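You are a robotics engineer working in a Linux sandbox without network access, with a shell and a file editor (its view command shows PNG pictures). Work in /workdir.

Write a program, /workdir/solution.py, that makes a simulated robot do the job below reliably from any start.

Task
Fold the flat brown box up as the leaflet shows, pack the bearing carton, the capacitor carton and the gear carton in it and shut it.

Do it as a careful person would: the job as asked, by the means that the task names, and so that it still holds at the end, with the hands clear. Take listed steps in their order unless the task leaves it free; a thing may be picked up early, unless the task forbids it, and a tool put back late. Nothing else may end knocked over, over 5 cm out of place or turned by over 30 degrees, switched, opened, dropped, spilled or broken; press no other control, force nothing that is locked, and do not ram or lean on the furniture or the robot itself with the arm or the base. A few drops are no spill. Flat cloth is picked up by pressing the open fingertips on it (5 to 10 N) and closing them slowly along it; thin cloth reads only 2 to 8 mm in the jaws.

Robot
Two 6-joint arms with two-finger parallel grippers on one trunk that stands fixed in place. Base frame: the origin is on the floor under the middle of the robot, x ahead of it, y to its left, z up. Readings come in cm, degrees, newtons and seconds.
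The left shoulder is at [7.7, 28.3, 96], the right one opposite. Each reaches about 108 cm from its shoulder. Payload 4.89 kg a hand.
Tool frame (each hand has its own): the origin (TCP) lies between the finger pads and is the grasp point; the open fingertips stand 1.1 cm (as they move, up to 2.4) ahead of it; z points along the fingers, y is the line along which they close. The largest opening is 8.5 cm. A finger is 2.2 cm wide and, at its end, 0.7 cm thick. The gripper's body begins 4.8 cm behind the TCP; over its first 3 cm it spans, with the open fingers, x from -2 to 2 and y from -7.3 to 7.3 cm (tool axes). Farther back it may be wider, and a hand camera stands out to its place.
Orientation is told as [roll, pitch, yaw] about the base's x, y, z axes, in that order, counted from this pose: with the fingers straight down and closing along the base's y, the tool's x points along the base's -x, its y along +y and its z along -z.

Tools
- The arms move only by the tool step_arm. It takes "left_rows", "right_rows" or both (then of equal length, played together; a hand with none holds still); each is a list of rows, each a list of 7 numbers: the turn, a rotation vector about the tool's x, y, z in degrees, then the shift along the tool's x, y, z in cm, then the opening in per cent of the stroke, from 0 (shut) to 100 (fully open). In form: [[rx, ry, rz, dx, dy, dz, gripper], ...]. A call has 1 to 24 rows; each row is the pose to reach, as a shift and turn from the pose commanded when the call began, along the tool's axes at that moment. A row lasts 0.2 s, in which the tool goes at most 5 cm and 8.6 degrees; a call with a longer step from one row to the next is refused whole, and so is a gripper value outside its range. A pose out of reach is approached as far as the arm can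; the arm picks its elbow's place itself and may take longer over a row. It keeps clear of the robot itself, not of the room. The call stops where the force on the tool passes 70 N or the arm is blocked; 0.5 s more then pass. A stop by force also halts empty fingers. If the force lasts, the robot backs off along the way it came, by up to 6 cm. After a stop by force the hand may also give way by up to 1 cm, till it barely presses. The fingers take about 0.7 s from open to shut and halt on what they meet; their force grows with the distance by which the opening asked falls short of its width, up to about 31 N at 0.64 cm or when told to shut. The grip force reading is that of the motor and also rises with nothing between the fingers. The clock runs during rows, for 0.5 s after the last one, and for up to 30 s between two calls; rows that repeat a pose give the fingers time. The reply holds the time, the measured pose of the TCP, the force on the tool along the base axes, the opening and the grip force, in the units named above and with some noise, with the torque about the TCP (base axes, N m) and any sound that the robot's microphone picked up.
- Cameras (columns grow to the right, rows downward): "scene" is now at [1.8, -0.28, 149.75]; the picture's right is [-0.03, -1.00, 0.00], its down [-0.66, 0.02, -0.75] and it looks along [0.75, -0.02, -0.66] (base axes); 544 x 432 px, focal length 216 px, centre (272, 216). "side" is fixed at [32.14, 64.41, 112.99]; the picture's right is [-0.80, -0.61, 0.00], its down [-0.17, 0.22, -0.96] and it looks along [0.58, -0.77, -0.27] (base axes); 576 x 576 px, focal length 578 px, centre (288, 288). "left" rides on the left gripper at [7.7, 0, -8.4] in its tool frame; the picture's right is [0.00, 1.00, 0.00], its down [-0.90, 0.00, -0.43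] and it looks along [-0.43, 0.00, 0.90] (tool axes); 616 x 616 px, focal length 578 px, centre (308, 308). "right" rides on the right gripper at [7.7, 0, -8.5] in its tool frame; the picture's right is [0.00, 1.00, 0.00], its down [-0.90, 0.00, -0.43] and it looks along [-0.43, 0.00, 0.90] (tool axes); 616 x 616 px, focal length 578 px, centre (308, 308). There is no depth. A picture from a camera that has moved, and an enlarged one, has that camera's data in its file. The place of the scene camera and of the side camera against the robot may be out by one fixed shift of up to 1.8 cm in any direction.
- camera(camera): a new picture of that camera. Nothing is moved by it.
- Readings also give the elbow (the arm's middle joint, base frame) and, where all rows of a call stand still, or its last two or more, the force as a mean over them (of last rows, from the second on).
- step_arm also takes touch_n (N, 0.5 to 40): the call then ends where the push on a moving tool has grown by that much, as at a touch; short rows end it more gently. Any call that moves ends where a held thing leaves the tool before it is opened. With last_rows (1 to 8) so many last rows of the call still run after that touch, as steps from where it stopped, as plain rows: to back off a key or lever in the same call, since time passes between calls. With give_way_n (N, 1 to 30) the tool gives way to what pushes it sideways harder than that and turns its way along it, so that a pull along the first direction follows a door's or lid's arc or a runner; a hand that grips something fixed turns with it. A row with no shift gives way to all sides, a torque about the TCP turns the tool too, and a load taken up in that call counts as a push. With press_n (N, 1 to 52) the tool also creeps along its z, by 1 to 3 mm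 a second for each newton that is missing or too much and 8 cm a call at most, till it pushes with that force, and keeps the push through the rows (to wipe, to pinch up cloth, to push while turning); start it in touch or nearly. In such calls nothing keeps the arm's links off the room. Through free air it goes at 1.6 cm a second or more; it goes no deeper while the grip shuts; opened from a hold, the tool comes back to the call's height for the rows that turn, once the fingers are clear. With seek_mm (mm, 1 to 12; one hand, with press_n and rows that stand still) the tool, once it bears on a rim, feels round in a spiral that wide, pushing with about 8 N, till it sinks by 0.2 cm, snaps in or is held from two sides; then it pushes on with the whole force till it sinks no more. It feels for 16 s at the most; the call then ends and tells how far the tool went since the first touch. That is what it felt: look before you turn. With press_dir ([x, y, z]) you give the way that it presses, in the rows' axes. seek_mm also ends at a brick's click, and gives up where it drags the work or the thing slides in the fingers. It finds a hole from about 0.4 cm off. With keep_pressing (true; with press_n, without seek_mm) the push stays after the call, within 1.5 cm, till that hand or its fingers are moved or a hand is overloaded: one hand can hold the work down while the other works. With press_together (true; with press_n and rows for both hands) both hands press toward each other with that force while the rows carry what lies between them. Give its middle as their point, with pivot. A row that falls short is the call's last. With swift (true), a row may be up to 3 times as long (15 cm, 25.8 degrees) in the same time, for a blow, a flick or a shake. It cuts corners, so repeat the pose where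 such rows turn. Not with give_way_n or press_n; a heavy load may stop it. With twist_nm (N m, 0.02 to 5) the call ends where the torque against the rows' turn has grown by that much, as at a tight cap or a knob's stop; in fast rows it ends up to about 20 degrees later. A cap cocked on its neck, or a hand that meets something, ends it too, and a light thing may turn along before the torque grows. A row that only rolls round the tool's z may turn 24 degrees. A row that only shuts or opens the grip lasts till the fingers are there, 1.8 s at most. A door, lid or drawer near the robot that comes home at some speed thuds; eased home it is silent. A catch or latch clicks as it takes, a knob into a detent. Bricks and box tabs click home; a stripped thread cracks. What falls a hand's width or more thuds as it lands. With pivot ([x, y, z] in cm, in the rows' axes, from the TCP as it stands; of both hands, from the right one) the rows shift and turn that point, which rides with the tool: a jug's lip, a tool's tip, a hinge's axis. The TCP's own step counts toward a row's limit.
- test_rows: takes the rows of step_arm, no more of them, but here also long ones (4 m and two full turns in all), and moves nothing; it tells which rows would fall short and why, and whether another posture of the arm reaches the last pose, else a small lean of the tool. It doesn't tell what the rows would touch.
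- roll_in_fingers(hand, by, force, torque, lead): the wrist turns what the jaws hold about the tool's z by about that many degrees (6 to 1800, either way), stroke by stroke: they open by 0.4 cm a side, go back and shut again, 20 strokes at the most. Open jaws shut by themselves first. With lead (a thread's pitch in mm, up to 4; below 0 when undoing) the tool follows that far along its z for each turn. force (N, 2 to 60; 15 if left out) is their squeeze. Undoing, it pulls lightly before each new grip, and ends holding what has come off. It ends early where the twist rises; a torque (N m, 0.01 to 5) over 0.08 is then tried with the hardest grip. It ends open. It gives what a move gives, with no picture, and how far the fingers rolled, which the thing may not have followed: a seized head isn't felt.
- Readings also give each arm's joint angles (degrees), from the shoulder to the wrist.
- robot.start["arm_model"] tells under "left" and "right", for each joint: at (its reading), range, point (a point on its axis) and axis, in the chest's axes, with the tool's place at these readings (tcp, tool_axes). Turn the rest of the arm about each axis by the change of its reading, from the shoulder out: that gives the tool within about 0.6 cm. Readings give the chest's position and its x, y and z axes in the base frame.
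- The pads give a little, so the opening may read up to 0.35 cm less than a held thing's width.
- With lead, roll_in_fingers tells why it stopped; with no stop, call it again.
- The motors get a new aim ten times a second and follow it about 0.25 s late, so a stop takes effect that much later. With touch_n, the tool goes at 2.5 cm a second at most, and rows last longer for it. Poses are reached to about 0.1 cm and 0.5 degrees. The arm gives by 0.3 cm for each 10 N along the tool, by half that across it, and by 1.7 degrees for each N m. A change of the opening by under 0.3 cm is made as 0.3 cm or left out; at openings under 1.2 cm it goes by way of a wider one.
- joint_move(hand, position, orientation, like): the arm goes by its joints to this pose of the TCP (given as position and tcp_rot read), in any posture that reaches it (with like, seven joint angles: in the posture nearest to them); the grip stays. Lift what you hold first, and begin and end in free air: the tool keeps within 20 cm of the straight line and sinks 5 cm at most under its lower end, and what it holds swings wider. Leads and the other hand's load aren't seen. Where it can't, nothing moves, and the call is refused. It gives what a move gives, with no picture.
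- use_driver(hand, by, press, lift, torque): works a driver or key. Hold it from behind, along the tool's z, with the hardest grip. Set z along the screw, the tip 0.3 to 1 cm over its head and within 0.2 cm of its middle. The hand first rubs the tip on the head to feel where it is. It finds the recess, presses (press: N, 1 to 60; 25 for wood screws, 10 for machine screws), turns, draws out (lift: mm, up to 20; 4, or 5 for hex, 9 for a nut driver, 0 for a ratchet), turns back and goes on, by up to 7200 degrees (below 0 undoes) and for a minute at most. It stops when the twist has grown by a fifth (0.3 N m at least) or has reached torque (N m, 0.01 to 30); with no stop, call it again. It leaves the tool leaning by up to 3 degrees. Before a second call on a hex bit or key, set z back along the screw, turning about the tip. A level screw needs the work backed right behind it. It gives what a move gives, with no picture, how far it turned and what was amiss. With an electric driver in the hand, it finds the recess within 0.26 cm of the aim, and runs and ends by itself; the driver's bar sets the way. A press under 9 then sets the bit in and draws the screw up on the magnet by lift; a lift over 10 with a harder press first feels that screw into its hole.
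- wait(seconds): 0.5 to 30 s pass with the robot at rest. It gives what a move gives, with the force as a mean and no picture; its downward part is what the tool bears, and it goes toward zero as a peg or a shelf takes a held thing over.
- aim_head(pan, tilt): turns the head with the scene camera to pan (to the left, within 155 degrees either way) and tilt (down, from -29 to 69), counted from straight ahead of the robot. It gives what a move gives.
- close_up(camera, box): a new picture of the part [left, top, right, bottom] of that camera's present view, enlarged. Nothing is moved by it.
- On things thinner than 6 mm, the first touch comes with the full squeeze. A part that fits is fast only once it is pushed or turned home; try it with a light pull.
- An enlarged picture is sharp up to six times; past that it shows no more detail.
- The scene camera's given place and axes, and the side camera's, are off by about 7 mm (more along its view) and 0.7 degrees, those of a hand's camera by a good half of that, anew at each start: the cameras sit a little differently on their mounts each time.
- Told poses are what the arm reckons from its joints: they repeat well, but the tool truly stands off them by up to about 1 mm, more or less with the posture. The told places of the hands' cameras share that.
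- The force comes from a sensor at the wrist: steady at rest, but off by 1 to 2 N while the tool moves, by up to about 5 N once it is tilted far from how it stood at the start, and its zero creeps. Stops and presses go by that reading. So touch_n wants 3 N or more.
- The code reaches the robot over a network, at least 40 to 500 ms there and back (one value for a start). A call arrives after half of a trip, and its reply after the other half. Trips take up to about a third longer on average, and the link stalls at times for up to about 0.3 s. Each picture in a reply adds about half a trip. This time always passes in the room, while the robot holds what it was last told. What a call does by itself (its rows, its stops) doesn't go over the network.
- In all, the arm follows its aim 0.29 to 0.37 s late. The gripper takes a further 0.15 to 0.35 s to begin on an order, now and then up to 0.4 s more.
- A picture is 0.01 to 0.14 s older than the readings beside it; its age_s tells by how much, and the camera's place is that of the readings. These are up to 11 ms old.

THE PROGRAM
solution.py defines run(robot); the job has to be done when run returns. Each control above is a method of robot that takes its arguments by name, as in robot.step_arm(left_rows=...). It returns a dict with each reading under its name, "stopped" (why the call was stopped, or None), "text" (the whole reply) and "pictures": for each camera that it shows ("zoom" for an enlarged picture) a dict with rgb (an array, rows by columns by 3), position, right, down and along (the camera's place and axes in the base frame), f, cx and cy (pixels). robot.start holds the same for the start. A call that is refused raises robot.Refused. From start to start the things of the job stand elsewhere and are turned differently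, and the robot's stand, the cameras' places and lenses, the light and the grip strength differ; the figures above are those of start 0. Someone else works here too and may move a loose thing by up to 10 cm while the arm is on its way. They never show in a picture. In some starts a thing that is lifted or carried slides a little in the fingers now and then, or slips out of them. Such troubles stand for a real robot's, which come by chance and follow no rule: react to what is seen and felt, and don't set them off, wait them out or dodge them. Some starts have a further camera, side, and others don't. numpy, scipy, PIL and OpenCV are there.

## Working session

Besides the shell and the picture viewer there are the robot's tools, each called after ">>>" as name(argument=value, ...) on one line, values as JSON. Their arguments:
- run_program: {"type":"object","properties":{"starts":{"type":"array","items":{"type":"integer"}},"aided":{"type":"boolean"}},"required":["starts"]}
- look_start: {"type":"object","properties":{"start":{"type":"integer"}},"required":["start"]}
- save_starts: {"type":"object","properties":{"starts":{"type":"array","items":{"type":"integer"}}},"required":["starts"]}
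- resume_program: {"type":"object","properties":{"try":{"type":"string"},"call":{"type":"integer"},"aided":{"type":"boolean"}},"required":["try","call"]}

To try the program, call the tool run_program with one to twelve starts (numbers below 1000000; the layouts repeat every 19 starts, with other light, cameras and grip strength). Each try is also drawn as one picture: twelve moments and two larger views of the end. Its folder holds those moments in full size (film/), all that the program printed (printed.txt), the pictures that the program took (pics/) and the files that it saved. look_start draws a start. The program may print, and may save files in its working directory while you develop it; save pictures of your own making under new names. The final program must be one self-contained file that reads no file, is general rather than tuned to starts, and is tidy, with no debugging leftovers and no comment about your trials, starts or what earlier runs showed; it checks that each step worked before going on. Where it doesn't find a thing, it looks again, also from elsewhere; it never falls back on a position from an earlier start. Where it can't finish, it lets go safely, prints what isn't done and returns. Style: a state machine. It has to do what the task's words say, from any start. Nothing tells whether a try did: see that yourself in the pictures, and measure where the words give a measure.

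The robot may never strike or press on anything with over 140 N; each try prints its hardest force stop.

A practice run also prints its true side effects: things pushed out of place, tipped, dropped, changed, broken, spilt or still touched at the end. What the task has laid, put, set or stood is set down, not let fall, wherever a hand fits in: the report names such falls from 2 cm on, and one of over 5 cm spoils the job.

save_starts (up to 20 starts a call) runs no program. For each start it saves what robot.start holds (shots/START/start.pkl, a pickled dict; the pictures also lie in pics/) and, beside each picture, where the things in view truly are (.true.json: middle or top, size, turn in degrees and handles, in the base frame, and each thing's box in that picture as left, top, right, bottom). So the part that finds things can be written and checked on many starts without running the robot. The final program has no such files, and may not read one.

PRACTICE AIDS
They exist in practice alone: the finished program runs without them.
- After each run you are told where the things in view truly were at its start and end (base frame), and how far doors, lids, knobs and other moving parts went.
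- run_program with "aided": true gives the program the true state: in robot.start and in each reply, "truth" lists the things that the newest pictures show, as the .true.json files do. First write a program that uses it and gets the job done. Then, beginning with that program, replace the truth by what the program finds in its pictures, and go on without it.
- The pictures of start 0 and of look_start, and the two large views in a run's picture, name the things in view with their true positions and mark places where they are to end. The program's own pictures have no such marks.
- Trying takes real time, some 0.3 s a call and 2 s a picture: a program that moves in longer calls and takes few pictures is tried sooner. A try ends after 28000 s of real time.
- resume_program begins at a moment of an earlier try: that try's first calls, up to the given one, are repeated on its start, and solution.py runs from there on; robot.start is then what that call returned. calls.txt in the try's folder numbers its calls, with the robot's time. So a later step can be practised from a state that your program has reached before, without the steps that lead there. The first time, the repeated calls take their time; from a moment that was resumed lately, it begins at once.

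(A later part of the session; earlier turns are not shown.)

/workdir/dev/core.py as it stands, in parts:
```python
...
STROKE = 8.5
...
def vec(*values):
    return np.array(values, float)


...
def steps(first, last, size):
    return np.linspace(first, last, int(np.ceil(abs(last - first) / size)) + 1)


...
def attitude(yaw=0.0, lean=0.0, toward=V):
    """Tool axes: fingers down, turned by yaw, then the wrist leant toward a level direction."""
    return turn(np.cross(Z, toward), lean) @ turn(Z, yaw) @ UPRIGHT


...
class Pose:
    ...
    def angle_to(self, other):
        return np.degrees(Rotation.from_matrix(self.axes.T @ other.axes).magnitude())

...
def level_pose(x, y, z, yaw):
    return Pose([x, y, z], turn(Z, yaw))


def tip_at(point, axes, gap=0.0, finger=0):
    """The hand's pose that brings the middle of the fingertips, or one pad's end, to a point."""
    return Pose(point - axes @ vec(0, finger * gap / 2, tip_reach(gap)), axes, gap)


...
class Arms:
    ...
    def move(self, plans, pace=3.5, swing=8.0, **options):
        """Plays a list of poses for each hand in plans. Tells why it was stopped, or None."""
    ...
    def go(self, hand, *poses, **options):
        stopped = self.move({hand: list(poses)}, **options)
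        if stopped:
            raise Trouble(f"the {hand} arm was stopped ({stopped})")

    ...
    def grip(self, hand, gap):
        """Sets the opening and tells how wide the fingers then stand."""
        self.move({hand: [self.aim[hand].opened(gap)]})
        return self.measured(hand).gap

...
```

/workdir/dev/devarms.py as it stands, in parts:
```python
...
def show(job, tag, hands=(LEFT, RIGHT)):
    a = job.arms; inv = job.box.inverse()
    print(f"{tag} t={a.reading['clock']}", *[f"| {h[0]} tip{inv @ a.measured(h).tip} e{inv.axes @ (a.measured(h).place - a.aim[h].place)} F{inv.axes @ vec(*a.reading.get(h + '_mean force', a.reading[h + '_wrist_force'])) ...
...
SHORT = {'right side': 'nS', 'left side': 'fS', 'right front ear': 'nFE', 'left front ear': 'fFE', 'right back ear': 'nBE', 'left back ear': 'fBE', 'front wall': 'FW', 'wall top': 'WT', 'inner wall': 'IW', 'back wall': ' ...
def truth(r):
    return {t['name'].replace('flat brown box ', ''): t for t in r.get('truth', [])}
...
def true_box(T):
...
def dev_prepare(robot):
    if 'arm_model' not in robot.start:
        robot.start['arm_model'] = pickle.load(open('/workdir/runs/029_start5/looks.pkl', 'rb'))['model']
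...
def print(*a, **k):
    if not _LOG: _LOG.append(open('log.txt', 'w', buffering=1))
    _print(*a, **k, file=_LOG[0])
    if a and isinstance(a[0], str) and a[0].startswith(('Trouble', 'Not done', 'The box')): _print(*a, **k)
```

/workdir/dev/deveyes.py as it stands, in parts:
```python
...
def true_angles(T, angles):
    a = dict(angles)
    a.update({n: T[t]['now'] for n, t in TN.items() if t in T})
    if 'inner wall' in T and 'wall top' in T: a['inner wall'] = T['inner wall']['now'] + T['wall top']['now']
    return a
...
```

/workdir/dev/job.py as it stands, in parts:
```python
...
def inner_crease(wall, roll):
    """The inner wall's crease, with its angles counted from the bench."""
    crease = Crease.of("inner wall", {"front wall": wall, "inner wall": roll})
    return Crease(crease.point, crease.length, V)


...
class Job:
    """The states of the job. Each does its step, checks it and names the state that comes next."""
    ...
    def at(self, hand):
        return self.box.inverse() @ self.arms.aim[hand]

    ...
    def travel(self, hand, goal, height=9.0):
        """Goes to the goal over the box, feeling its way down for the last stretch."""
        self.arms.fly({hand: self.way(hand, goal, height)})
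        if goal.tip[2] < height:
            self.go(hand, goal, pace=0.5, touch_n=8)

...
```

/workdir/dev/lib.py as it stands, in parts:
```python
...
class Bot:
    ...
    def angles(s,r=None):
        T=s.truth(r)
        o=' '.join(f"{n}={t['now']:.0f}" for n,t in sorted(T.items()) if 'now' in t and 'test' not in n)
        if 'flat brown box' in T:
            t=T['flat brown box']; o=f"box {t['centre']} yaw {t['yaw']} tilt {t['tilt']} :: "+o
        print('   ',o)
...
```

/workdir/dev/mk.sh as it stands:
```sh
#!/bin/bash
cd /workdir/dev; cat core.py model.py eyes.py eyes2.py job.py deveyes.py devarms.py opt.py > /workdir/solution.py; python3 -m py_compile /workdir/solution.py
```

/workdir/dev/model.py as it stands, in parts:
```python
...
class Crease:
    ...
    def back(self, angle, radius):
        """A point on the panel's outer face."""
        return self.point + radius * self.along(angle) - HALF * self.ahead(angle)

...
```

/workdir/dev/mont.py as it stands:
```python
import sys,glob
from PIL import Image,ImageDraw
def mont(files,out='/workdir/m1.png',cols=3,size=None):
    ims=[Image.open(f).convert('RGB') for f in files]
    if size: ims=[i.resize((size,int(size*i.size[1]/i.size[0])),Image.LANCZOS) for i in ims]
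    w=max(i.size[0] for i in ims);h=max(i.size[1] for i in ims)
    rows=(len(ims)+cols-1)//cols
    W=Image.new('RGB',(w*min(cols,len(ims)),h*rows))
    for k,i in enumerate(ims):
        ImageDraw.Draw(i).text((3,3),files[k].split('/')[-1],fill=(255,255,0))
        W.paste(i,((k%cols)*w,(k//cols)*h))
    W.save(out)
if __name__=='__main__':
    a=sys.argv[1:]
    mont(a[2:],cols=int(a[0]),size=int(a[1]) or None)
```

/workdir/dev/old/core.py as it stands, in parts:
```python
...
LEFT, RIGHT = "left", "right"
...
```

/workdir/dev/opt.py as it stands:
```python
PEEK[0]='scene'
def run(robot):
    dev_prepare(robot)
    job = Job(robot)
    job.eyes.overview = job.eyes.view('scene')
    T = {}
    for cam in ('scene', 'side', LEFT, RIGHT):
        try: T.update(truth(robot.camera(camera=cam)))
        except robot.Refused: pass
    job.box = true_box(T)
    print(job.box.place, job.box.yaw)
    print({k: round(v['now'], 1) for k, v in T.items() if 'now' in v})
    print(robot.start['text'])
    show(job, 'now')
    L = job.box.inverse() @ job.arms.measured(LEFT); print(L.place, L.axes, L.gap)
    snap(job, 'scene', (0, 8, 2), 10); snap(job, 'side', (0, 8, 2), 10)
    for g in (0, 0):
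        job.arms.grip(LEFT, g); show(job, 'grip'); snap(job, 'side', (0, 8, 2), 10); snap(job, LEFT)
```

View /workdir/m1.png

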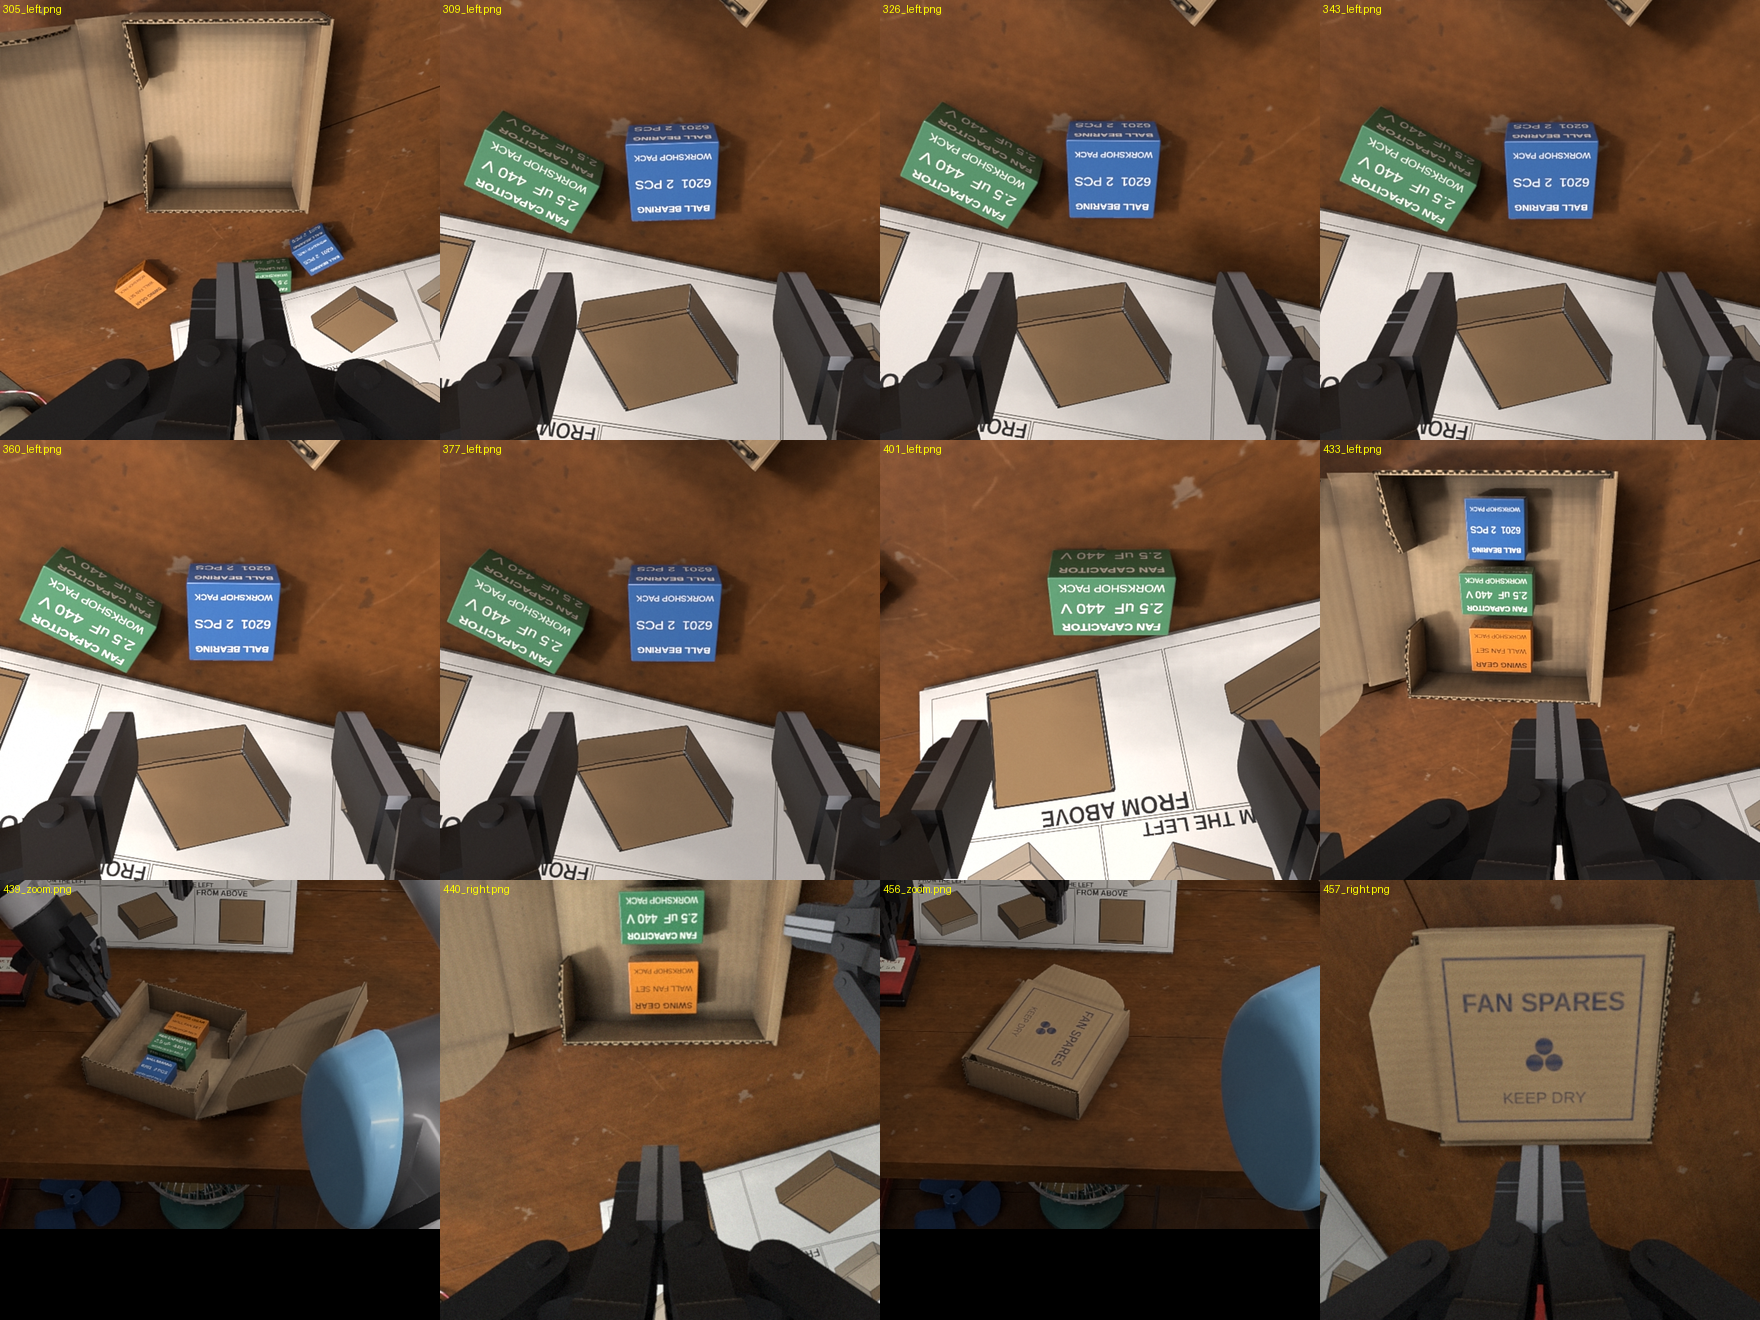

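```bash
cd /workdir/runs/034_start210/pics; cat 283_zoom.json; echo; python3 /workdir/dev/mont.py 4 440 153_zoom.png 174_zoom.png 200_zoom.png 218_zoom.png 219_left.png 220_zoom.png 232_zoom.png 233_right.png 241_zoom.png 242_right.png 283_zoom.png 284_right.png; cat /workdir/dev/evalrun.py
```

```text
{"position": [1.01, 0.32, 148.61], "right": [0.0318, -0.9995, 0.0001], "down": [-0.7375, -0.0235, -0.6749], "along": [0.6746, 0.0214, -0.7379], "f": 919.0, "cx": 273.6, "cy": 277.0, "age_s": 0.09}
"""offline replay of the looks of a run with the real eyes"""
import sys,pickle,json,glob,time,numpy as np,cv2
exec(''.join(open('/workdir/dev/'+f).read() for f in ('core.py','model.py','eyes.py','eyes2.py')))
src=open('/workdir/dev/devarms.py').read(); exec(src[src.index('PIV = '):src.index('PEEK = ')])
src=open('/workdir/dev/deveyes.py').read(); exec(src[:src.index('class Eyes')])
np.set_printoptions(precision=2, suppress=True, linewidth=200)
class Replay(Eyes):
    def __init__(s,run):
        D=pickle.load(open(f'/workdir/runs/{run}/looks.pkl','rb')); s.log=D['log']
        class R: pass
        r=R(); r.start=dict(s.log[0]['views'][0]['reading'],arm_model=D['model'])
        Eyes.__init__(s,r,Arms(r))
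        s.files=[(f,json.load(open(f))) for f in sorted(glob.glob(f'/workdir/runs/{run}/pics/*.json')) if 'true' not in f and '000_' not in f]
        k=0
        for l in s.log:
            for v in l['views']:
                for j in range(max(0,k-1),len(s.files)):
                    c=s.files[j][1]
                    if np.allclose(c['position'],v['cam']['position'],atol=.011) and abs(c['f']-v['cam']['f'])<.2 and abs(c['cx']-v['cam']['cx'])<.2:
                        v['file']=s.files[j][0][:-4]+'png'; k=j+1; break
                else: print('no file',l['kind'],l['state'])
    def load(s,v):
        s.arms.reading=v['reading']; rgb=cv2.imread(v['file'])[...,::-1]
        w=s._view(v['name'],dict(v['cam'],rgb=rgb)); w.rgb=rgb; w.file=v['file']; return w
    def face(s,p): pass
    def close_up(s,p,h): return s.load(s.cur['views'][0])
    def view(s,cam): return s.load(s.cur['views'][-1])
def draw(view,figure,state,reach=0.2,k=2):
    im=cv2.resize(view.rgb[...,::-1].copy(),None,fx=k,fy=k,interpolation=cv2.INTER_CUBIC)
    e=Edges(view,figure,state,reach); P=figure.poses(state)
    for n,l,w,f in zip(e.parts,e.local,np.clip(0.4*np.log(e.strength/0.07+.01)/1.2+.5,0,1),e.found):
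        p=(view.pixels(P[n]@l)+.5)*k-.5
        cv2.circle(im,tuple(np.int32(p*16)),2*16,(0,int(255*w),int(255*(1-w))),-1,cv2.LINE_AA,4)
    return im
def sheet(ims,out='/workdir/m1.png',cols=2,size=760):
    ims=[cv2.resize(i,(size,int(size*i.shape[0]/i.shape[1])),interpolation=cv2.INTER_AREA) for i in ims]
    h=max(i.shape[0] for i in ims); W=np.zeros((h*((len(ims)+cols-1)//cols),size*cols,3),np.uint8)
    for k,i in enumerate(ims): W[k//cols*h:k//cols*h+i.shape[0],k%cols*size:k%cols*size+size]=i
    cv2.imwrite(out,W)
def allT(l):
    T={}
    for v in l['views']: T.update(v['T'])
    return T
def err(b,T):
    if 'flat brown box' not in T: return 'nobox'
    t=true_box(T); return f"{b.place-t.place} {b.yaw-t.yaw:5.2f}"
def start(run):
    E=Replay(run); E.cur=E.log[0]; t=time.time()
    b=E.find_blank(); print('find',err(b,allT(E.cur)),round(time.time()-t,1)); t=time.time()
    l=E.log[1]; views=[E.load(v) for v in l['views']]
    b=E.calibrate(views,b); print('calib',err(b,allT(l)),round(time.time()-t,1))
    b=E.settle(b,76.03); print('settle',err(b,allT(l)))
    return E,b
if __name__=='__main__':
    E,b=start(sys.argv[1])
    pickle.dump(E.mounts,open(f'/tmp/{sys.argv[1]}.mounts','wb'))
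    sheet([draw(v,BOX,E.surveyed) for v in E.survey[:4]])
```

View /workdir/m1.png

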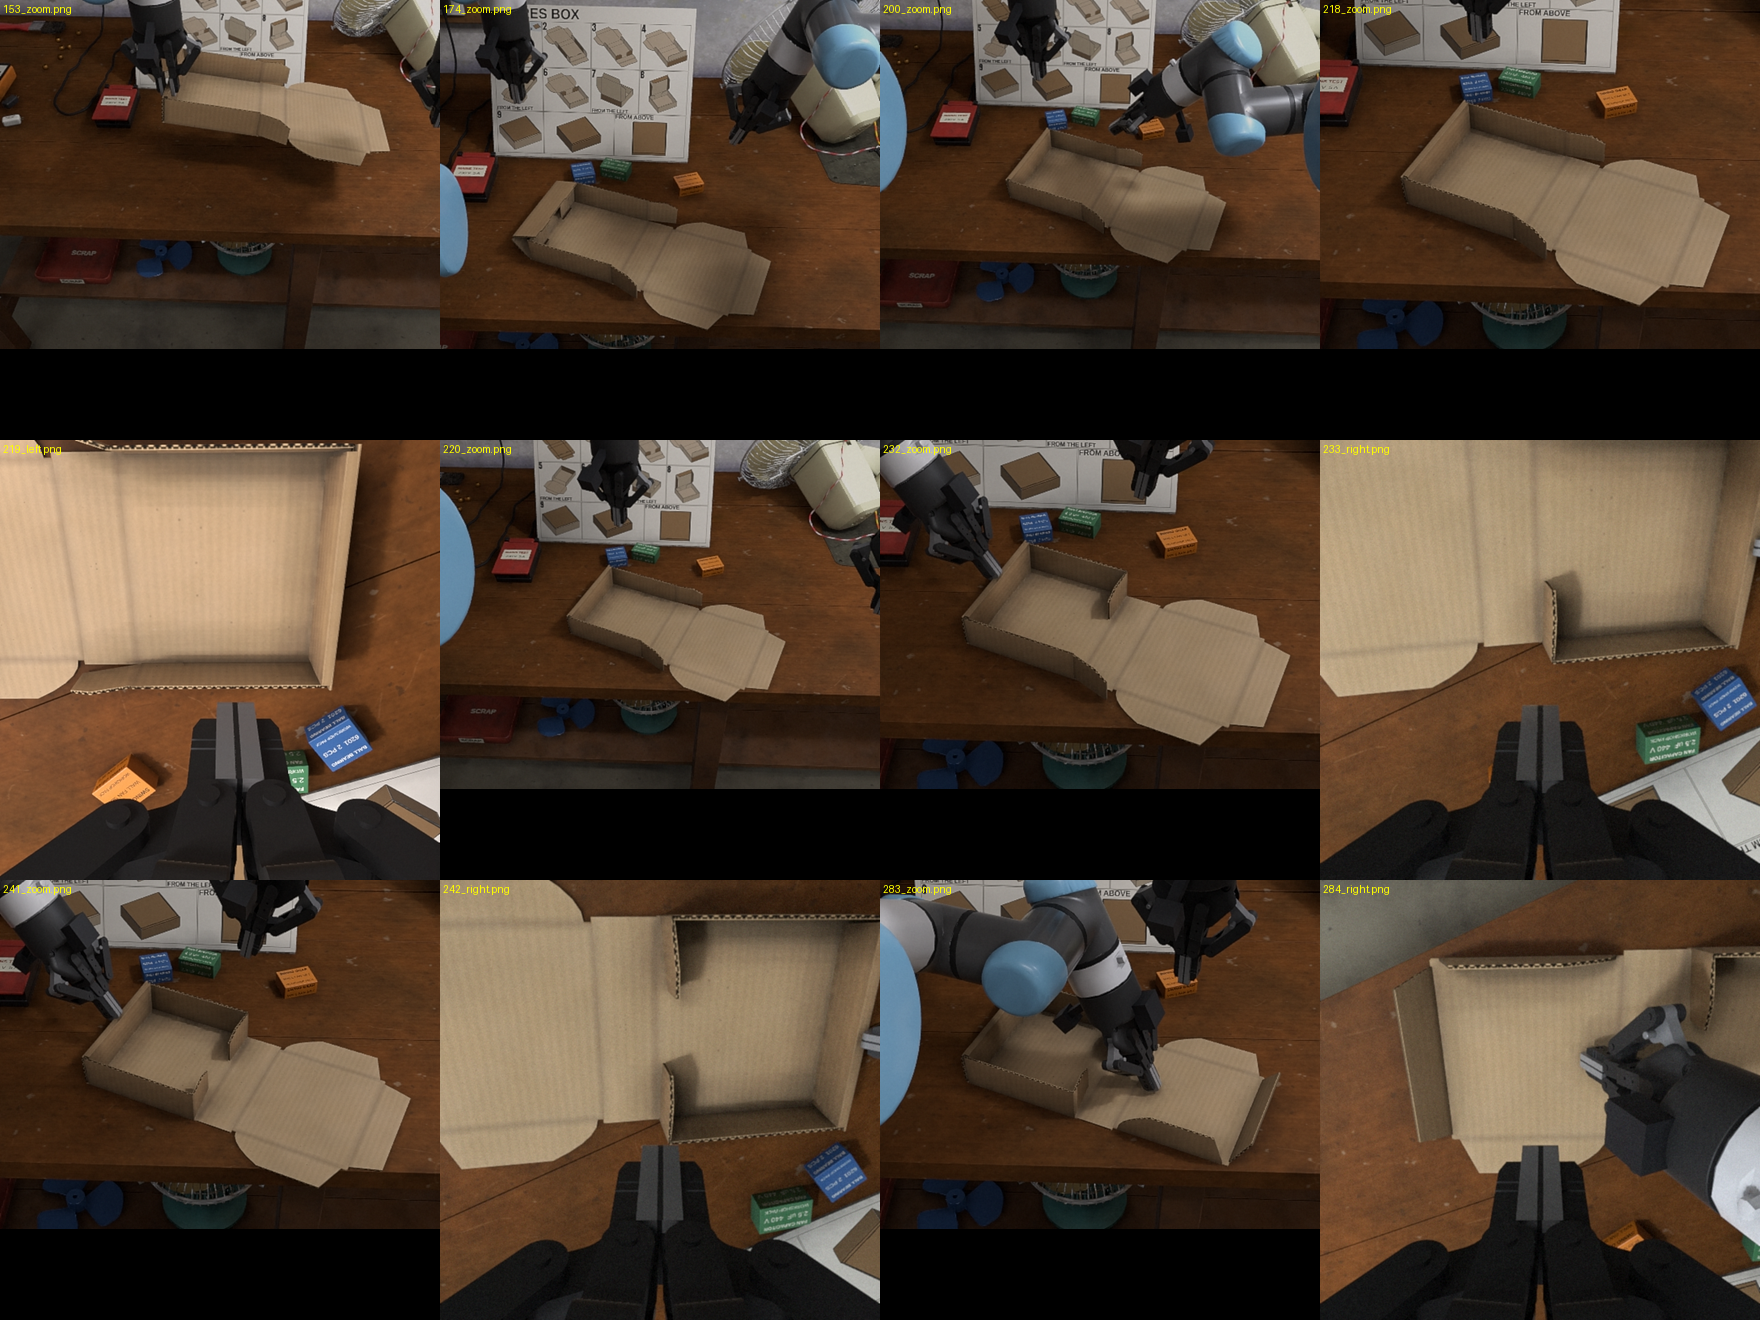

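```bash
cd /workdir/dev && cat > x_roll.py <<'EOF'
def tstate(job, cams=('side', 'scene', LEFT)):
    T = {}
    for cam in cams:
        try: T.update(truth(job.arms.robot.camera(camera=cam)))
        except job.arms.robot.Refused: pass
        if all(k in T for k in ('wall top', 'inner wall', 'front wall')): break
    print('     >', {SHORT[k]: round(T[k]['now'], 1) for k in ('wall top', 'inner wall', 'front wall') if k in T})
def setup(robot, off=(0, 0, 0), yaw=0):
    dev_prepare(robot)
    job = Job(robot)
    T = {}
    for cam in ('scene', 'side', LEFT, RIGHT):
        try: T.update(truth(robot.camera(camera=cam)))
        except robot.Refused: pass
    job.box = true_box(T) @ level_pose(*off, yaw); job.angles = true_angles(T, job.angles); job.held_at = 'floor'
    print({k: round(v) for k, v in job.angles.items()})
    return job
def roll(self, table, split=(), pace=0.5):
    def wide(v, z):
        return tip_at(vec(-5, v, z), attitude(0, 55, V), STROKE, finger=1)
    def jaws(roll):
        inner = inner_crease(90, roll).back(90 + roll, np.interp(roll, *table))
        outer = vec(0, np.interp(roll, [130, 180], [7.95, 8.2]), min(3.6, inner[2]))
        span = inner - outer
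        lean = np.degrees(np.arctan2(span[2], -span[1]))
        return tip_at(outer - 5 * U, attitude(0, lean, V), np.linalg.norm(span), finger=1)
    self.travel(LEFT, wide(16.6, 4.6))
    self.go(LEFT, wide(12.5, 1.7), wide(10.3, 1.9), wide(7.95, 3.6), pace=0.9)
    rolls = steps(57, 180, 6)
    for part in np.split(rolls, np.searchsorted(rolls, split)):
        way = [jaws(r) for r in part]
        while way and (stopped := self.arms.move({LEFT: [self.box @ pose for pose in way]}, pace=pace)):
            way = way[1 + int(np.argmin([self.at(LEFT).angle_to(pose) for pose in way])):]
        show(self, f'roll {part[-1]:.0f}', [LEFT]); tstate(self)
    self.arms.grip(LEFT, 0); show(self, 'shut', [LEFT]); tstate(self)
EOF
cat x_roll.py > opt.py; cat >> opt.py <<'EOF'
def run(robot):
    job = setup(robot)
    roll(job, ([65, 130, 157, 180], [2.5, 3.3, 3.8, 2.6]), split=(60, 90, 120, 140, 160))
EOF
./mk.sh; cat > lastlog.sh <<'EOF'
#!/bin/bash
cd /workdir/runs; for d in $(ls -d $(ls | tail -1 | cut -c1-3)*); do echo "## $d"; cut -c1-${1:-220} $d/log.txt; done
EOF
chmod +x lastlog.sh
```

```text
(no output)
```

>>> resume_program(try="034_start210", call=108, aided=true)

```text
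start 210: the program ran to its end; ended at 314 s after 21 calls; force stops 0; side effects: spares box is still touched; spares box front is still touched; spares box inner is still touched; picture: runs/036_start210/film.png
truly, at the start (base frame, cm): flat brown box middle [73.5, -5.6, 76.1], turned -174.0 degrees; bearing carton middle [95.7, 12.7, 77.2], turned -75.0 degrees; flat brown box inside top [73.6, -5.8, 76.3], turned -174.0 degrees; capacitor carton middle [95.7, -0.4, 77.3], turned -107.0 degrees; gear carton middle [93.1, -9.1, 77.1], turned -71.0 degrees; flat brown box right lid wing middle [65.8, -27.5, 76.1], turned to 0.0 degrees (shut 90.0, open 0.0); flat brown box inner wall middle [71.9, 10.3, 76.1], turned to 0.0 degrees (shut 90.0, open 0.0); flat brown box wall top middle [72.1, 7.6, 76.1], turned to -0.0 degrees (shut 90.0, open 0.0); flat brown box right back ear middle [63.7, -17.2, 76.1], turned to 0.0 degrees (shut 90.0, open 0.0); test block lid middle [92.3, 35.0, 79.0], turned to -0.0 degrees (shut 0.0, open 100.0); flat brown box front wall middle [72.4, 4.9, 76.1], turned to -0.0 degrees (shut 90.0, open 0.0); flat brown box right front ear middle [61.4, 3.9, 76.1], turned to -0.0 degrees (shut 90.0, open 0.0); flat brown box lid middle [75.7, -26.1, 76.1], turned to 0.0 degrees (shut 90.0, open 0.0); quick-connect test block middle [93.0, 35.0, 78.1], turned -90.0 degrees; flat brown box lid flap middle [76.7, -35.7, 76.1], turned to 0.0 degrees (shut 90.0, open 0.0); flat brown box back wall middle [74.7, -16.1, 76.1], turned to -0.0 degrees (shut 90.0, open 0.0)
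truly, at the end (base frame, cm): flat brown box middle [69.4, 16.4, 76.1], turned 180.0 degrees; bearing carton middle [95.7, 12.7, 77.2], turned -75.0 degrees; flat brown box inside top [69.4, 16.2, 76.3], turned 180.0 degrees; capacitor carton middle [95.7, -0.4, 77.3], turned -107.0 degrees; gear carton middle [93.1, -9.1, 77.1], turned -71.0 degrees; flat brown box right front ear middle [63.6, 24.3, 78.6], turned to 89.7 degrees (shut 90.0, open 0.0); flat brown box wall top middle [69.4, 24.2, 81.1], turned to 71.2 degrees (shut 90.0, open 0.0); flat brown box inner wall middle [69.4, 23.9, 78.8], turned to 108.9 degrees (shut 90.0, open 0.0); flat brown box front wall middle [69.4, 24.6, 78.6], turned to 90.1 degrees (shut 90.0, open 0.0); flat brown box back wall middle [69.3, 5.8, 76.2], turned to 0.3 degrees (shut 90.0, open 0.0); flat brown box right side middle [60.7, 16.4, 78.6], turned to 89.6 degrees (shut 90.0, open 0.0); flat brown box left side middle [78.1, 16.4, 78.6], turned to 88.5 degrees (shut 90.0, open 0.0); flat brown box left front ear middle [75.2, 24.2, 78.6], turned to 89.7 degrees (shut 90.0, open 0.0); flat brown box left back ear middle [78.5, 5.9, 78.5], turned to -9.1 degrees (shut 90.0, open 0.0); flat brown box right back ear middle [59.8, 6.0, 78.5], turned to -18.4 degrees (shut 90.0, open 0.0); flat brown box lid middle [69.3, -4.2, 76.2], turned to -0.3 degrees (shut 90.0, open 0.0)
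truly, parts that move: flat brown box right lid wing turns from 90 (shut) to 0 (open) degrees: 0 at the start, 0 to 0 on the way, 0 at the end; flat brown box inner wall turns from 90 (shut) to 0 (open) degrees: 0 at the start, 0 to 108.9 on the way, 108.9 at the end; flat brown box wall top turns from 90 (shut) to 0 (open) degrees: -0 at the start, -0 to 97 on the way, 71.2 at the end; flat brown box right back ear turns from 90 (shut) to 0 (open) degrees: 0 at the start, -36.9 to 0.1 on the way, -18.4 at the end; test block lid turns from 0 (shut) to 100 (open) degrees: -0 at the start, -0 to -0 on the way, -0 at the end; flat brown box front wall turns from 90 (shut) to 0 (open) degrees: -0 at the start, -0 to 90.7 on the way, 90.1 at the end; flat brown box right front ear turns from 90 (shut) to 0 (open) degrees: -0 at the start, -37 to 164.4 on the way, 89.7 at the end; flat brown box lid turns from 90 (shut) to 0 (open) degrees: 0 at the start, -0.4 to 0 on the way, -0.3 at the end
```

```bash
/workdir/dev/lastlog.sh
```

```text
## 036_start210
{'front wall': 49, 'inner wall': 50, 'back wall': 0, 'lid': 0, 'flap': 0, 'near side': 89, 'near front ear': 92, 'near back ear': -18, 'near wing': 0, 'far side': 86, 'far front ear': 92, 'far back ear': -9, 'far wing': 
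roll 57 t=301.1 | l tip[-5.    7.02  5.39] e[0.   0.07 0.05] F[ 1.6  -0.08  1.8 ] g3.99
     > {'WT': 24.9, 'IW': 28.1, 'FW': 87.4}
roll 86 t=303.2 | l tip[-5.    6.68  4.85] e[0.01 0.12 0.09] F[ 0.81 -0.89  4.7 ] g3.74
     > {'WT': 38.3, 'IW': 41.3, 'FW': 89.5}
roll 116 t=305.2 | l tip[-4.99  6.6   4.22] e[0.01 0.14 0.24] F[0.2 0.2 5.7] g3.25
     > {'WT': 58.5, 'IW': 51.4, 'FW': 90.6}
roll 139 t=307.6 | l tip[-5.01  6.66  3.11] e[-0.02  0.04  0.23] F[-0.29 -1.1   4.5 ] g2.76
     > {'WT': 86.9, 'IW': 50.9, 'FW': 89.2}
roll 157 t=309.9 | l tip[-4.99  6.95  2.  ] e[ 0.   -0.03  0.19] F[-0.27 -2.9   4.8 ] g2.27
     > {'WT': 97.0, 'IW': 59.3, 'FW': 88.7}
roll 180 t=311.7 | l tip[-5.02  7.62  2.11] e[-0.02 -0.12 -0.25] F[ 3.97 -6.66 -6.  ] g1.65
     > {'WT': 78.6, 'IW': 89.2, 'FW': 88.7}
shut t=313.6 | l tip[-5.05  7.9   2.2 ] e[-0.05  0.13 -0.15] F[-1.03  0.12 -3.09] g0.94
     > {'WT': 71.2, 'IW': 108.9, 'FW': 90.1}
```

```bash
cd /workdir/dev && cat x_roll.py > opt.py; cat >> opt.py <<'EOF'
def run(robot):
    job = setup(robot)
    roll(job, ([57, 90, 180], [2.5, 3.7, 2.4]), split=(60, 90, 120, 140, 160))
EOF
./mk.sh
```

```text
(no output)
```

>>> resume_program(try="034_start210", call=108, aided=true)

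```text
start 210: the program ran to its end; ended at 321 s after 23 calls; force stops 0; side effects: spares box is still touched; spares box front is still touched; spares box inner is still touched; picture: runs/037_start210/film.png
truly, at the start (base frame, cm): flat brown box middle [73.5, -5.6, 76.1], turned -174.0 degrees; bearing carton middle [95.7, 12.7, 77.2], turned -75.0 degrees; flat brown box inside top [73.6, -5.8, 76.3], turned -174.0 degrees; capacitor carton middle [95.7, -0.4, 77.3], turned -107.0 degrees; gear carton middle [93.1, -9.1, 77.1], turned -71.0 degrees; flat brown box right lid wing middle [65.8, -27.5, 76.1], turned to 0.0 degrees (shut 90.0, open 0.0); flat brown box inner wall middle [71.9, 10.3, 76.1], turned to 0.0 degrees (shut 90.0, open 0.0); flat brown box wall top middle [72.1, 7.6, 76.1], turned to -0.0 degrees (shut 90.0, open 0.0); flat brown box right back ear middle [63.7, -17.2, 76.1], turned to 0.0 degrees (shut 90.0, open 0.0); test block lid middle [92.3, 35.0, 79.0], turned to -0.0 degrees (shut 0.0, open 100.0); flat brown box front wall middle [72.4, 4.9, 76.1], turned to -0.0 degrees (shut 90.0, open 0.0); flat brown box right front ear middle [61.4, 3.9, 76.1], turned to -0.0 degrees (shut 90.0, open 0.0); flat brown box lid middle [75.7, -26.1, 76.1], turned to 0.0 degrees (shut 90.0, open 0.0); quick-connect test block middle [93.0, 35.0, 78.1], turned -90.0 degrees; flat brown box lid flap middle [76.7, -35.7, 76.1], turned to 0.0 degrees (shut 90.0, open 0.0); flat brown box back wall middle [74.7, -16.1, 76.1], turned to -0.0 degrees (shut 90.0, open 0.0)
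truly, at the end (base frame, cm): flat brown box middle [69.4, 16.2, 76.1], turned -180.0 degrees; bearing carton middle [95.7, 12.7, 77.2], turned -75.0 degrees; flat brown box inside top [69.4, 16.1, 76.3], turned -180.0 degrees; capacitor carton middle [95.7, -0.4, 77.3], turned -107.0 degrees; gear carton middle [93.1, -9.1, 77.1], turned -71.0 degrees; flat brown box right front ear middle [63.6, 24.1, 78.6], turned to 89.9 degrees (shut 90.0, open 0.0); flat brown box wall top middle [69.4, 24.0, 81.1], turned to 61.8 degrees (shut 90.0, open 0.0); flat brown box inner wall middle [69.4, 23.8, 78.9], turned to 117.8 degrees (shut 90.0, open 0.0); flat brown box front wall middle [69.4, 24.4, 78.6], turned to 90.4 degrees (shut 90.0, open 0.0); flat brown box back wall middle [69.4, 5.7, 76.2], turned to 0.4 degrees (shut 90.0, open 0.0); flat brown box right side middle [60.7, 16.2, 78.6], turned to 88.3 degrees (shut 90.0, open 0.0); flat brown box left side middle [78.1, 16.2, 78.6], turned to 88.0 degrees (shut 90.0, open 0.0); flat brown box left front ear middle [75.2, 24.1, 78.7], turned to 89.9 degrees (shut 90.0, open 0.0); flat brown box left back ear middle [78.5, 5.8, 78.5], turned to -9.1 degrees (shut 90.0, open 0.0); flat brown box right back ear middle [59.8, 5.9, 78.5], turned to -18.4 degrees (shut 90.0, open 0.0); flat brown box lid middle [69.4, -4.4, 76.2], turned to -0.4 degrees (shut 90.0, open 0.0)
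truly, parts that move: flat brown box right lid wing turns from 90 (shut) to 0 (open) degrees: 0 at the start, 0 to 0 on the way, 0 at the end; flat brown box inner wall turns from 90 (shut) to 0 (open) degrees: 0 at the start, 0 to 117.8 on the way, 117.8 at the end; flat brown box wall top turns from 90 (shut) to 0 (open) degrees: -0 at the start, -0 to 62.8 on the way, 61.8 at the end; flat brown box right back ear turns from 90 (shut) to 0 (open) degrees: 0 at the start, -18.4 to 0 on the way, -18.4 at the end; test block lid turns from 0 (shut) to 100 (open) degrees: -0 at the start, -0 to -0 on the way, -0 at the end; flat brown box front wall turns from 90 (shut) to 0 (open) degrees: -0 at the start, -0 to 90.6 on the way, 90.4 at the end; flat brown box right front ear turns from 90 (shut) to 0 (open) degrees: -0 at the start, -0 to 92.1 on the way, 89.9 at the end; flat brown box lid turns from 90 (shut) to 0 (open) degrees: 0 at the start, -0.4 to 0 on the way, -0.4 at the end
```

```bash
/workdir/dev/lastlog.sh
```

```text
## 037_start210
{'front wall': 49, 'inner wall': 50, 'back wall': 0, 'lid': 0, 'flap': 0, 'near side': 89, 'near front ear': 92, 'near back ear': -18, 'near wing': 0, 'far side': 86, 'far front ear': 92, 'far back ear': -9, 'far wing': 
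roll 57 t=301.2 | l tip[-4.95  7.03  5.44] e[0.05 0.08 0.11] F[-0.   0.3  3. ] g3.92
     > {'WT': 23.8, 'IW': 27.4, 'FW': 88.8}
roll 86 t=303.2 | l tip[-4.99  6.25  4.87] e[0.01 0.11 0.1 ] F[0.58 1.51 3.2 ] g4.23
     > {'WT': 39.6, 'IW': 41.3, 'FW': 90.6}
roll 116 t=305.2 | l tip[-5.02  6.35  4.02] e[-0.02 -0.    0.09] F[ 0.51 -0.49  4.4 ] g3.29
     > {'WT': 53.0, 'IW': 61.7, 'FW': 90.0}
   NOTE 307.7 ['stopped in row 4 (left hand): the held thing left the tool; the commanded pose is now the measured one']
roll 139 t=308.6 | l tip[-4.98  6.9   3.42] e[0.02 0.1  0.18] F[-1.28 -1.41  5.9 ] g2.42
     > {'WT': 60.8, 'IW': 80.7, 'FW': 88.9}
   NOTE 310.9 ['stopped in row 3 (left hand): the held thing left the tool; the commanded pose is now the measured one']
roll 157 t=312.8 | l tip[-4.94  7.29  2.92] e[0.06 0.07 0.15] F[ 1.14 -3.49  2.6 ] g1.89
     > {'WT': 61.5, 'IW': 97.1, 'FW': 88.5}
roll 180 t=314.6 | l tip[-4.96  7.65  2.81] e[ 0.06 -0.12  0.26] F[-0.83 -6.31  3.8 ] g0.91
     > {'WT': 61.8, 'IW': 117.8, 'FW': 90.4}
shut t=320.7 | l tip[-4.95  7.71  2.79] e[ 0.07 -0.06  0.24] F[ 0.5  -5.05  4.  ] g0.91
     > {'WT': 61.8, 'IW': 117.8, 'FW': 90.4}
```

```bash
cd /workdir/runs; for d in 033_*; do grep "look#" $d/log.txt | tail -1 | cut -c1-150; done; echo; grep -h "look#" 033_*/log.txt | sed 's/.* q\([0-9.-]*\) \([0-9.-]*\) .*/\2/' | sort -n | head -5; grep -h "look#" 033_*/log.txt | grep "{" | cut -c1-200; cat /workdir/dev/evalall.py /workdir/dev/t4.py; grep -n "==" 033_start10/log.txt | head -12
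```

```text
     look#51 [69.69 15.47 76.06] 0.3 err[-0.01 -0.13  0.06] 0.26 q0.27 0.36 lid=94/94  2.4s
     look#41 [69.01 15.4  76.06] 1.3 err[-0.09 -0.1   0.06] 0.24 q0.24 0.39 lid=93/93 nfe=96/90 nbe=94/89  2.4s
     look#49 [59.66 15.57 76.03] 1.1 err[-0.04 -0.03  0.03] -0.12 q0.28 0.38 lid=95/95 nfe=97/90  2.5s
     look#41 [73.   15.29 76.1 ] 0.1 err[-0.1  -0.01  0.1 ] 0.07 q0.29 0.35 lid=95/95 nfe=95/90 nbe=94/90  2.5s
     look#46 [69.39 15.33 76.08] 1.1 err[-0.01 -0.07  0.08] 0.01 q0.28 0.38 lid=95/95  2.3s
     look#41 [54.16 15.71 76.03] 1.3 err[-0.04 -0.09  0.03] 0.09 q0.26 0.40 lid=94/94  2.3s
     look#41 [64.79 15.84 76.06] 0.3 err[-0.11 -0.16  0.06] 0.27 q0.28 0.38 lid=93/93  2.3s
     look#41 [65.   15.16 76.12] -0.6 err[ 0.   -0.14  0.12] 0.07 q0.28 0.38 lid=94/95  2.3s
     look#41 [64.42 16.01 76.04] 0.8 err[-0.08  0.01  0.04] 0.27 q0.27 0.39 lid=94/94 nfe=97/90  2.4s
     look#47 [59.65 15.5  76.08] -0.4 err[-0.05 -0.2   0.08] -0.32 q0.29 0.40 lid=94/93 nfe=98/90  2.3s

0.28
0.28
0.29
0.29
0.29
import sys
exec(open('/workdir/dev/evalrun.py').read().split("if __name__")[0])
SH={n:''.join(w[0] for w in n.split()) for n in RANGES}; SH.update({'far wing':'fwg','near wing':'nwg','flap':'flap','lid':'lid'})
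E,b=start(sys.argv[1]); only=[int(a) for a in sys.argv[2:]]; ims=[]
TA={n:0.0 for n in RANGES}; angles=dict(TA)
for i,l in enumerate(E.log):
    if l['kind']!='measure' or (only and i not in only): continue
    E.cur=l; T=allT(l); t=time.time()
    guess=Pose(*l['box']); guess.place[2]=76.03
    try: b,a=E.measure(l['views'][-1]['name'],guess,l['angles'],set(l['unsure'])|(family(l['unsure'])&set(RANGES) if l['state']=='fold_sides' else set()))
    except Trouble as e: print(i,'TROUBLE',e); continue
    ta=true_angles(T,{n:np.nan for n in RANGES})
    q=E.report
    print(i,l['state'][:12],err(b,T),f"q{q[0]:.2f} {q[1]:.2f}",' '.join(f"{SH[n]}={a[n]:.0f}/{ta[n]:.0f}" for n in RANGES if n in l['unsure'] or abs(a[n]-ta[n])>2.5),q[2] or '',round(time.time()-t,1))
    if only: ims+=[draw(v,BOX,q[4]) for v in q[3]]
if only: sheet(ims)
import pickle,json,glob,time,io,contextlib,sys
exec(''.join(open('/workdir/dev/'+f).read() for f in ('core.py','model.py','eyes.py','eyes2.py','job.py')))
src=open('/workdir/dev/deveyes.py').read(); exec(src[:src.index('SH = ')])
np.set_printoptions(precision=1, suppress=True, linewidth=200)
edges={0:63,1:58,2:63,3:58,4:48,5:43,6:53,7:53,8:53,9:48,10:58,11:48,12:53,13:63,14:58,15:63,16:58,17:63,18:48}
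rng=np.random.default_rng(1); J=float(sys.argv[1])
for s in range(19):
    class R: pass
    r=R(); r.start=pickle.load(open(f'../shots/{s}/start.pkl','rb')); T={}
    for f in glob.glob(f'../shots/{s}/pics/*.true.json'):
        for t in json.load(open(f))['things']: T[t['name']]=t
    j=Job(r); j.box=level_pose(min(edges[s]+11,72.3),15.5,76,0)
    j.angles={n:90 for n in RANGES}; j.angles.update({'back wall':48,'lid':2,'flap':57,'inner wall':180})
    for n in CARTONS:
        p=true_carton(T,n); a=rng.uniform(0,360)
        j.cartons[n]=Carton(p.moved(J*vec(-abs(cos(a)),sin(a),0)),CARTONS[n])
    o=f'{s:2d} '; t=time.time()
    for n in CARTONS:
        out=io.StringIO()
        with contextlib.redirect_stdout(out):
            try: hand,g=j.plan_grasp(n)
            except Trouble as e: o+='| TROUBLE '; continue
            j.arms.aim[hand]=g; held=j.at(hand); cih=g.inverse()@j.cartons[n].pose
            lean=np.degrees(np.arccos(min(1,-held.axes[2,2]))); axes=attitude(0,min(22,lean),-U)
            down=Pose(SLOTS[n]-axes@cih.place,axes,held.gap)
            way=j.plan_carry(hand,n,down)
        o+=f"| {j.cartons[n].pose.place[:2]} {hand[0]} g{g.gap-PLAY:.1f} l{lean:2.0f} r{j.room(hand,[g,above(g)],n):4.1f} h{way[0].place[2]-held.place[2]:4.1f} r{j.room(hand,[j.box@p for p in way],n):4.1f} d{j.room(hand,[j.box@down.opened(down.gap-0.8)],n):4.1f}"
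        j.cartons[n]=Carton(j.box@ORIGIN.moved(SLOTS[n]),CARTONS[n])
    print(o,round(time.time()-t,1))
1:== survey 0.0
6:== place_blank 17.8
14:== fold_sides 49.4
25:== fold_front_ears 188.6
28:== raise_front_wall 251.8
32:== lock_front_wall 298.0
45:== fold_back_ears 347.5
48:== fold_lid_edges 403.1
64:== raise_back_wall 535.7
66:== find_carton 603.6
70:== pick_carton 608.0
78:== put_carton_in 624.2
```

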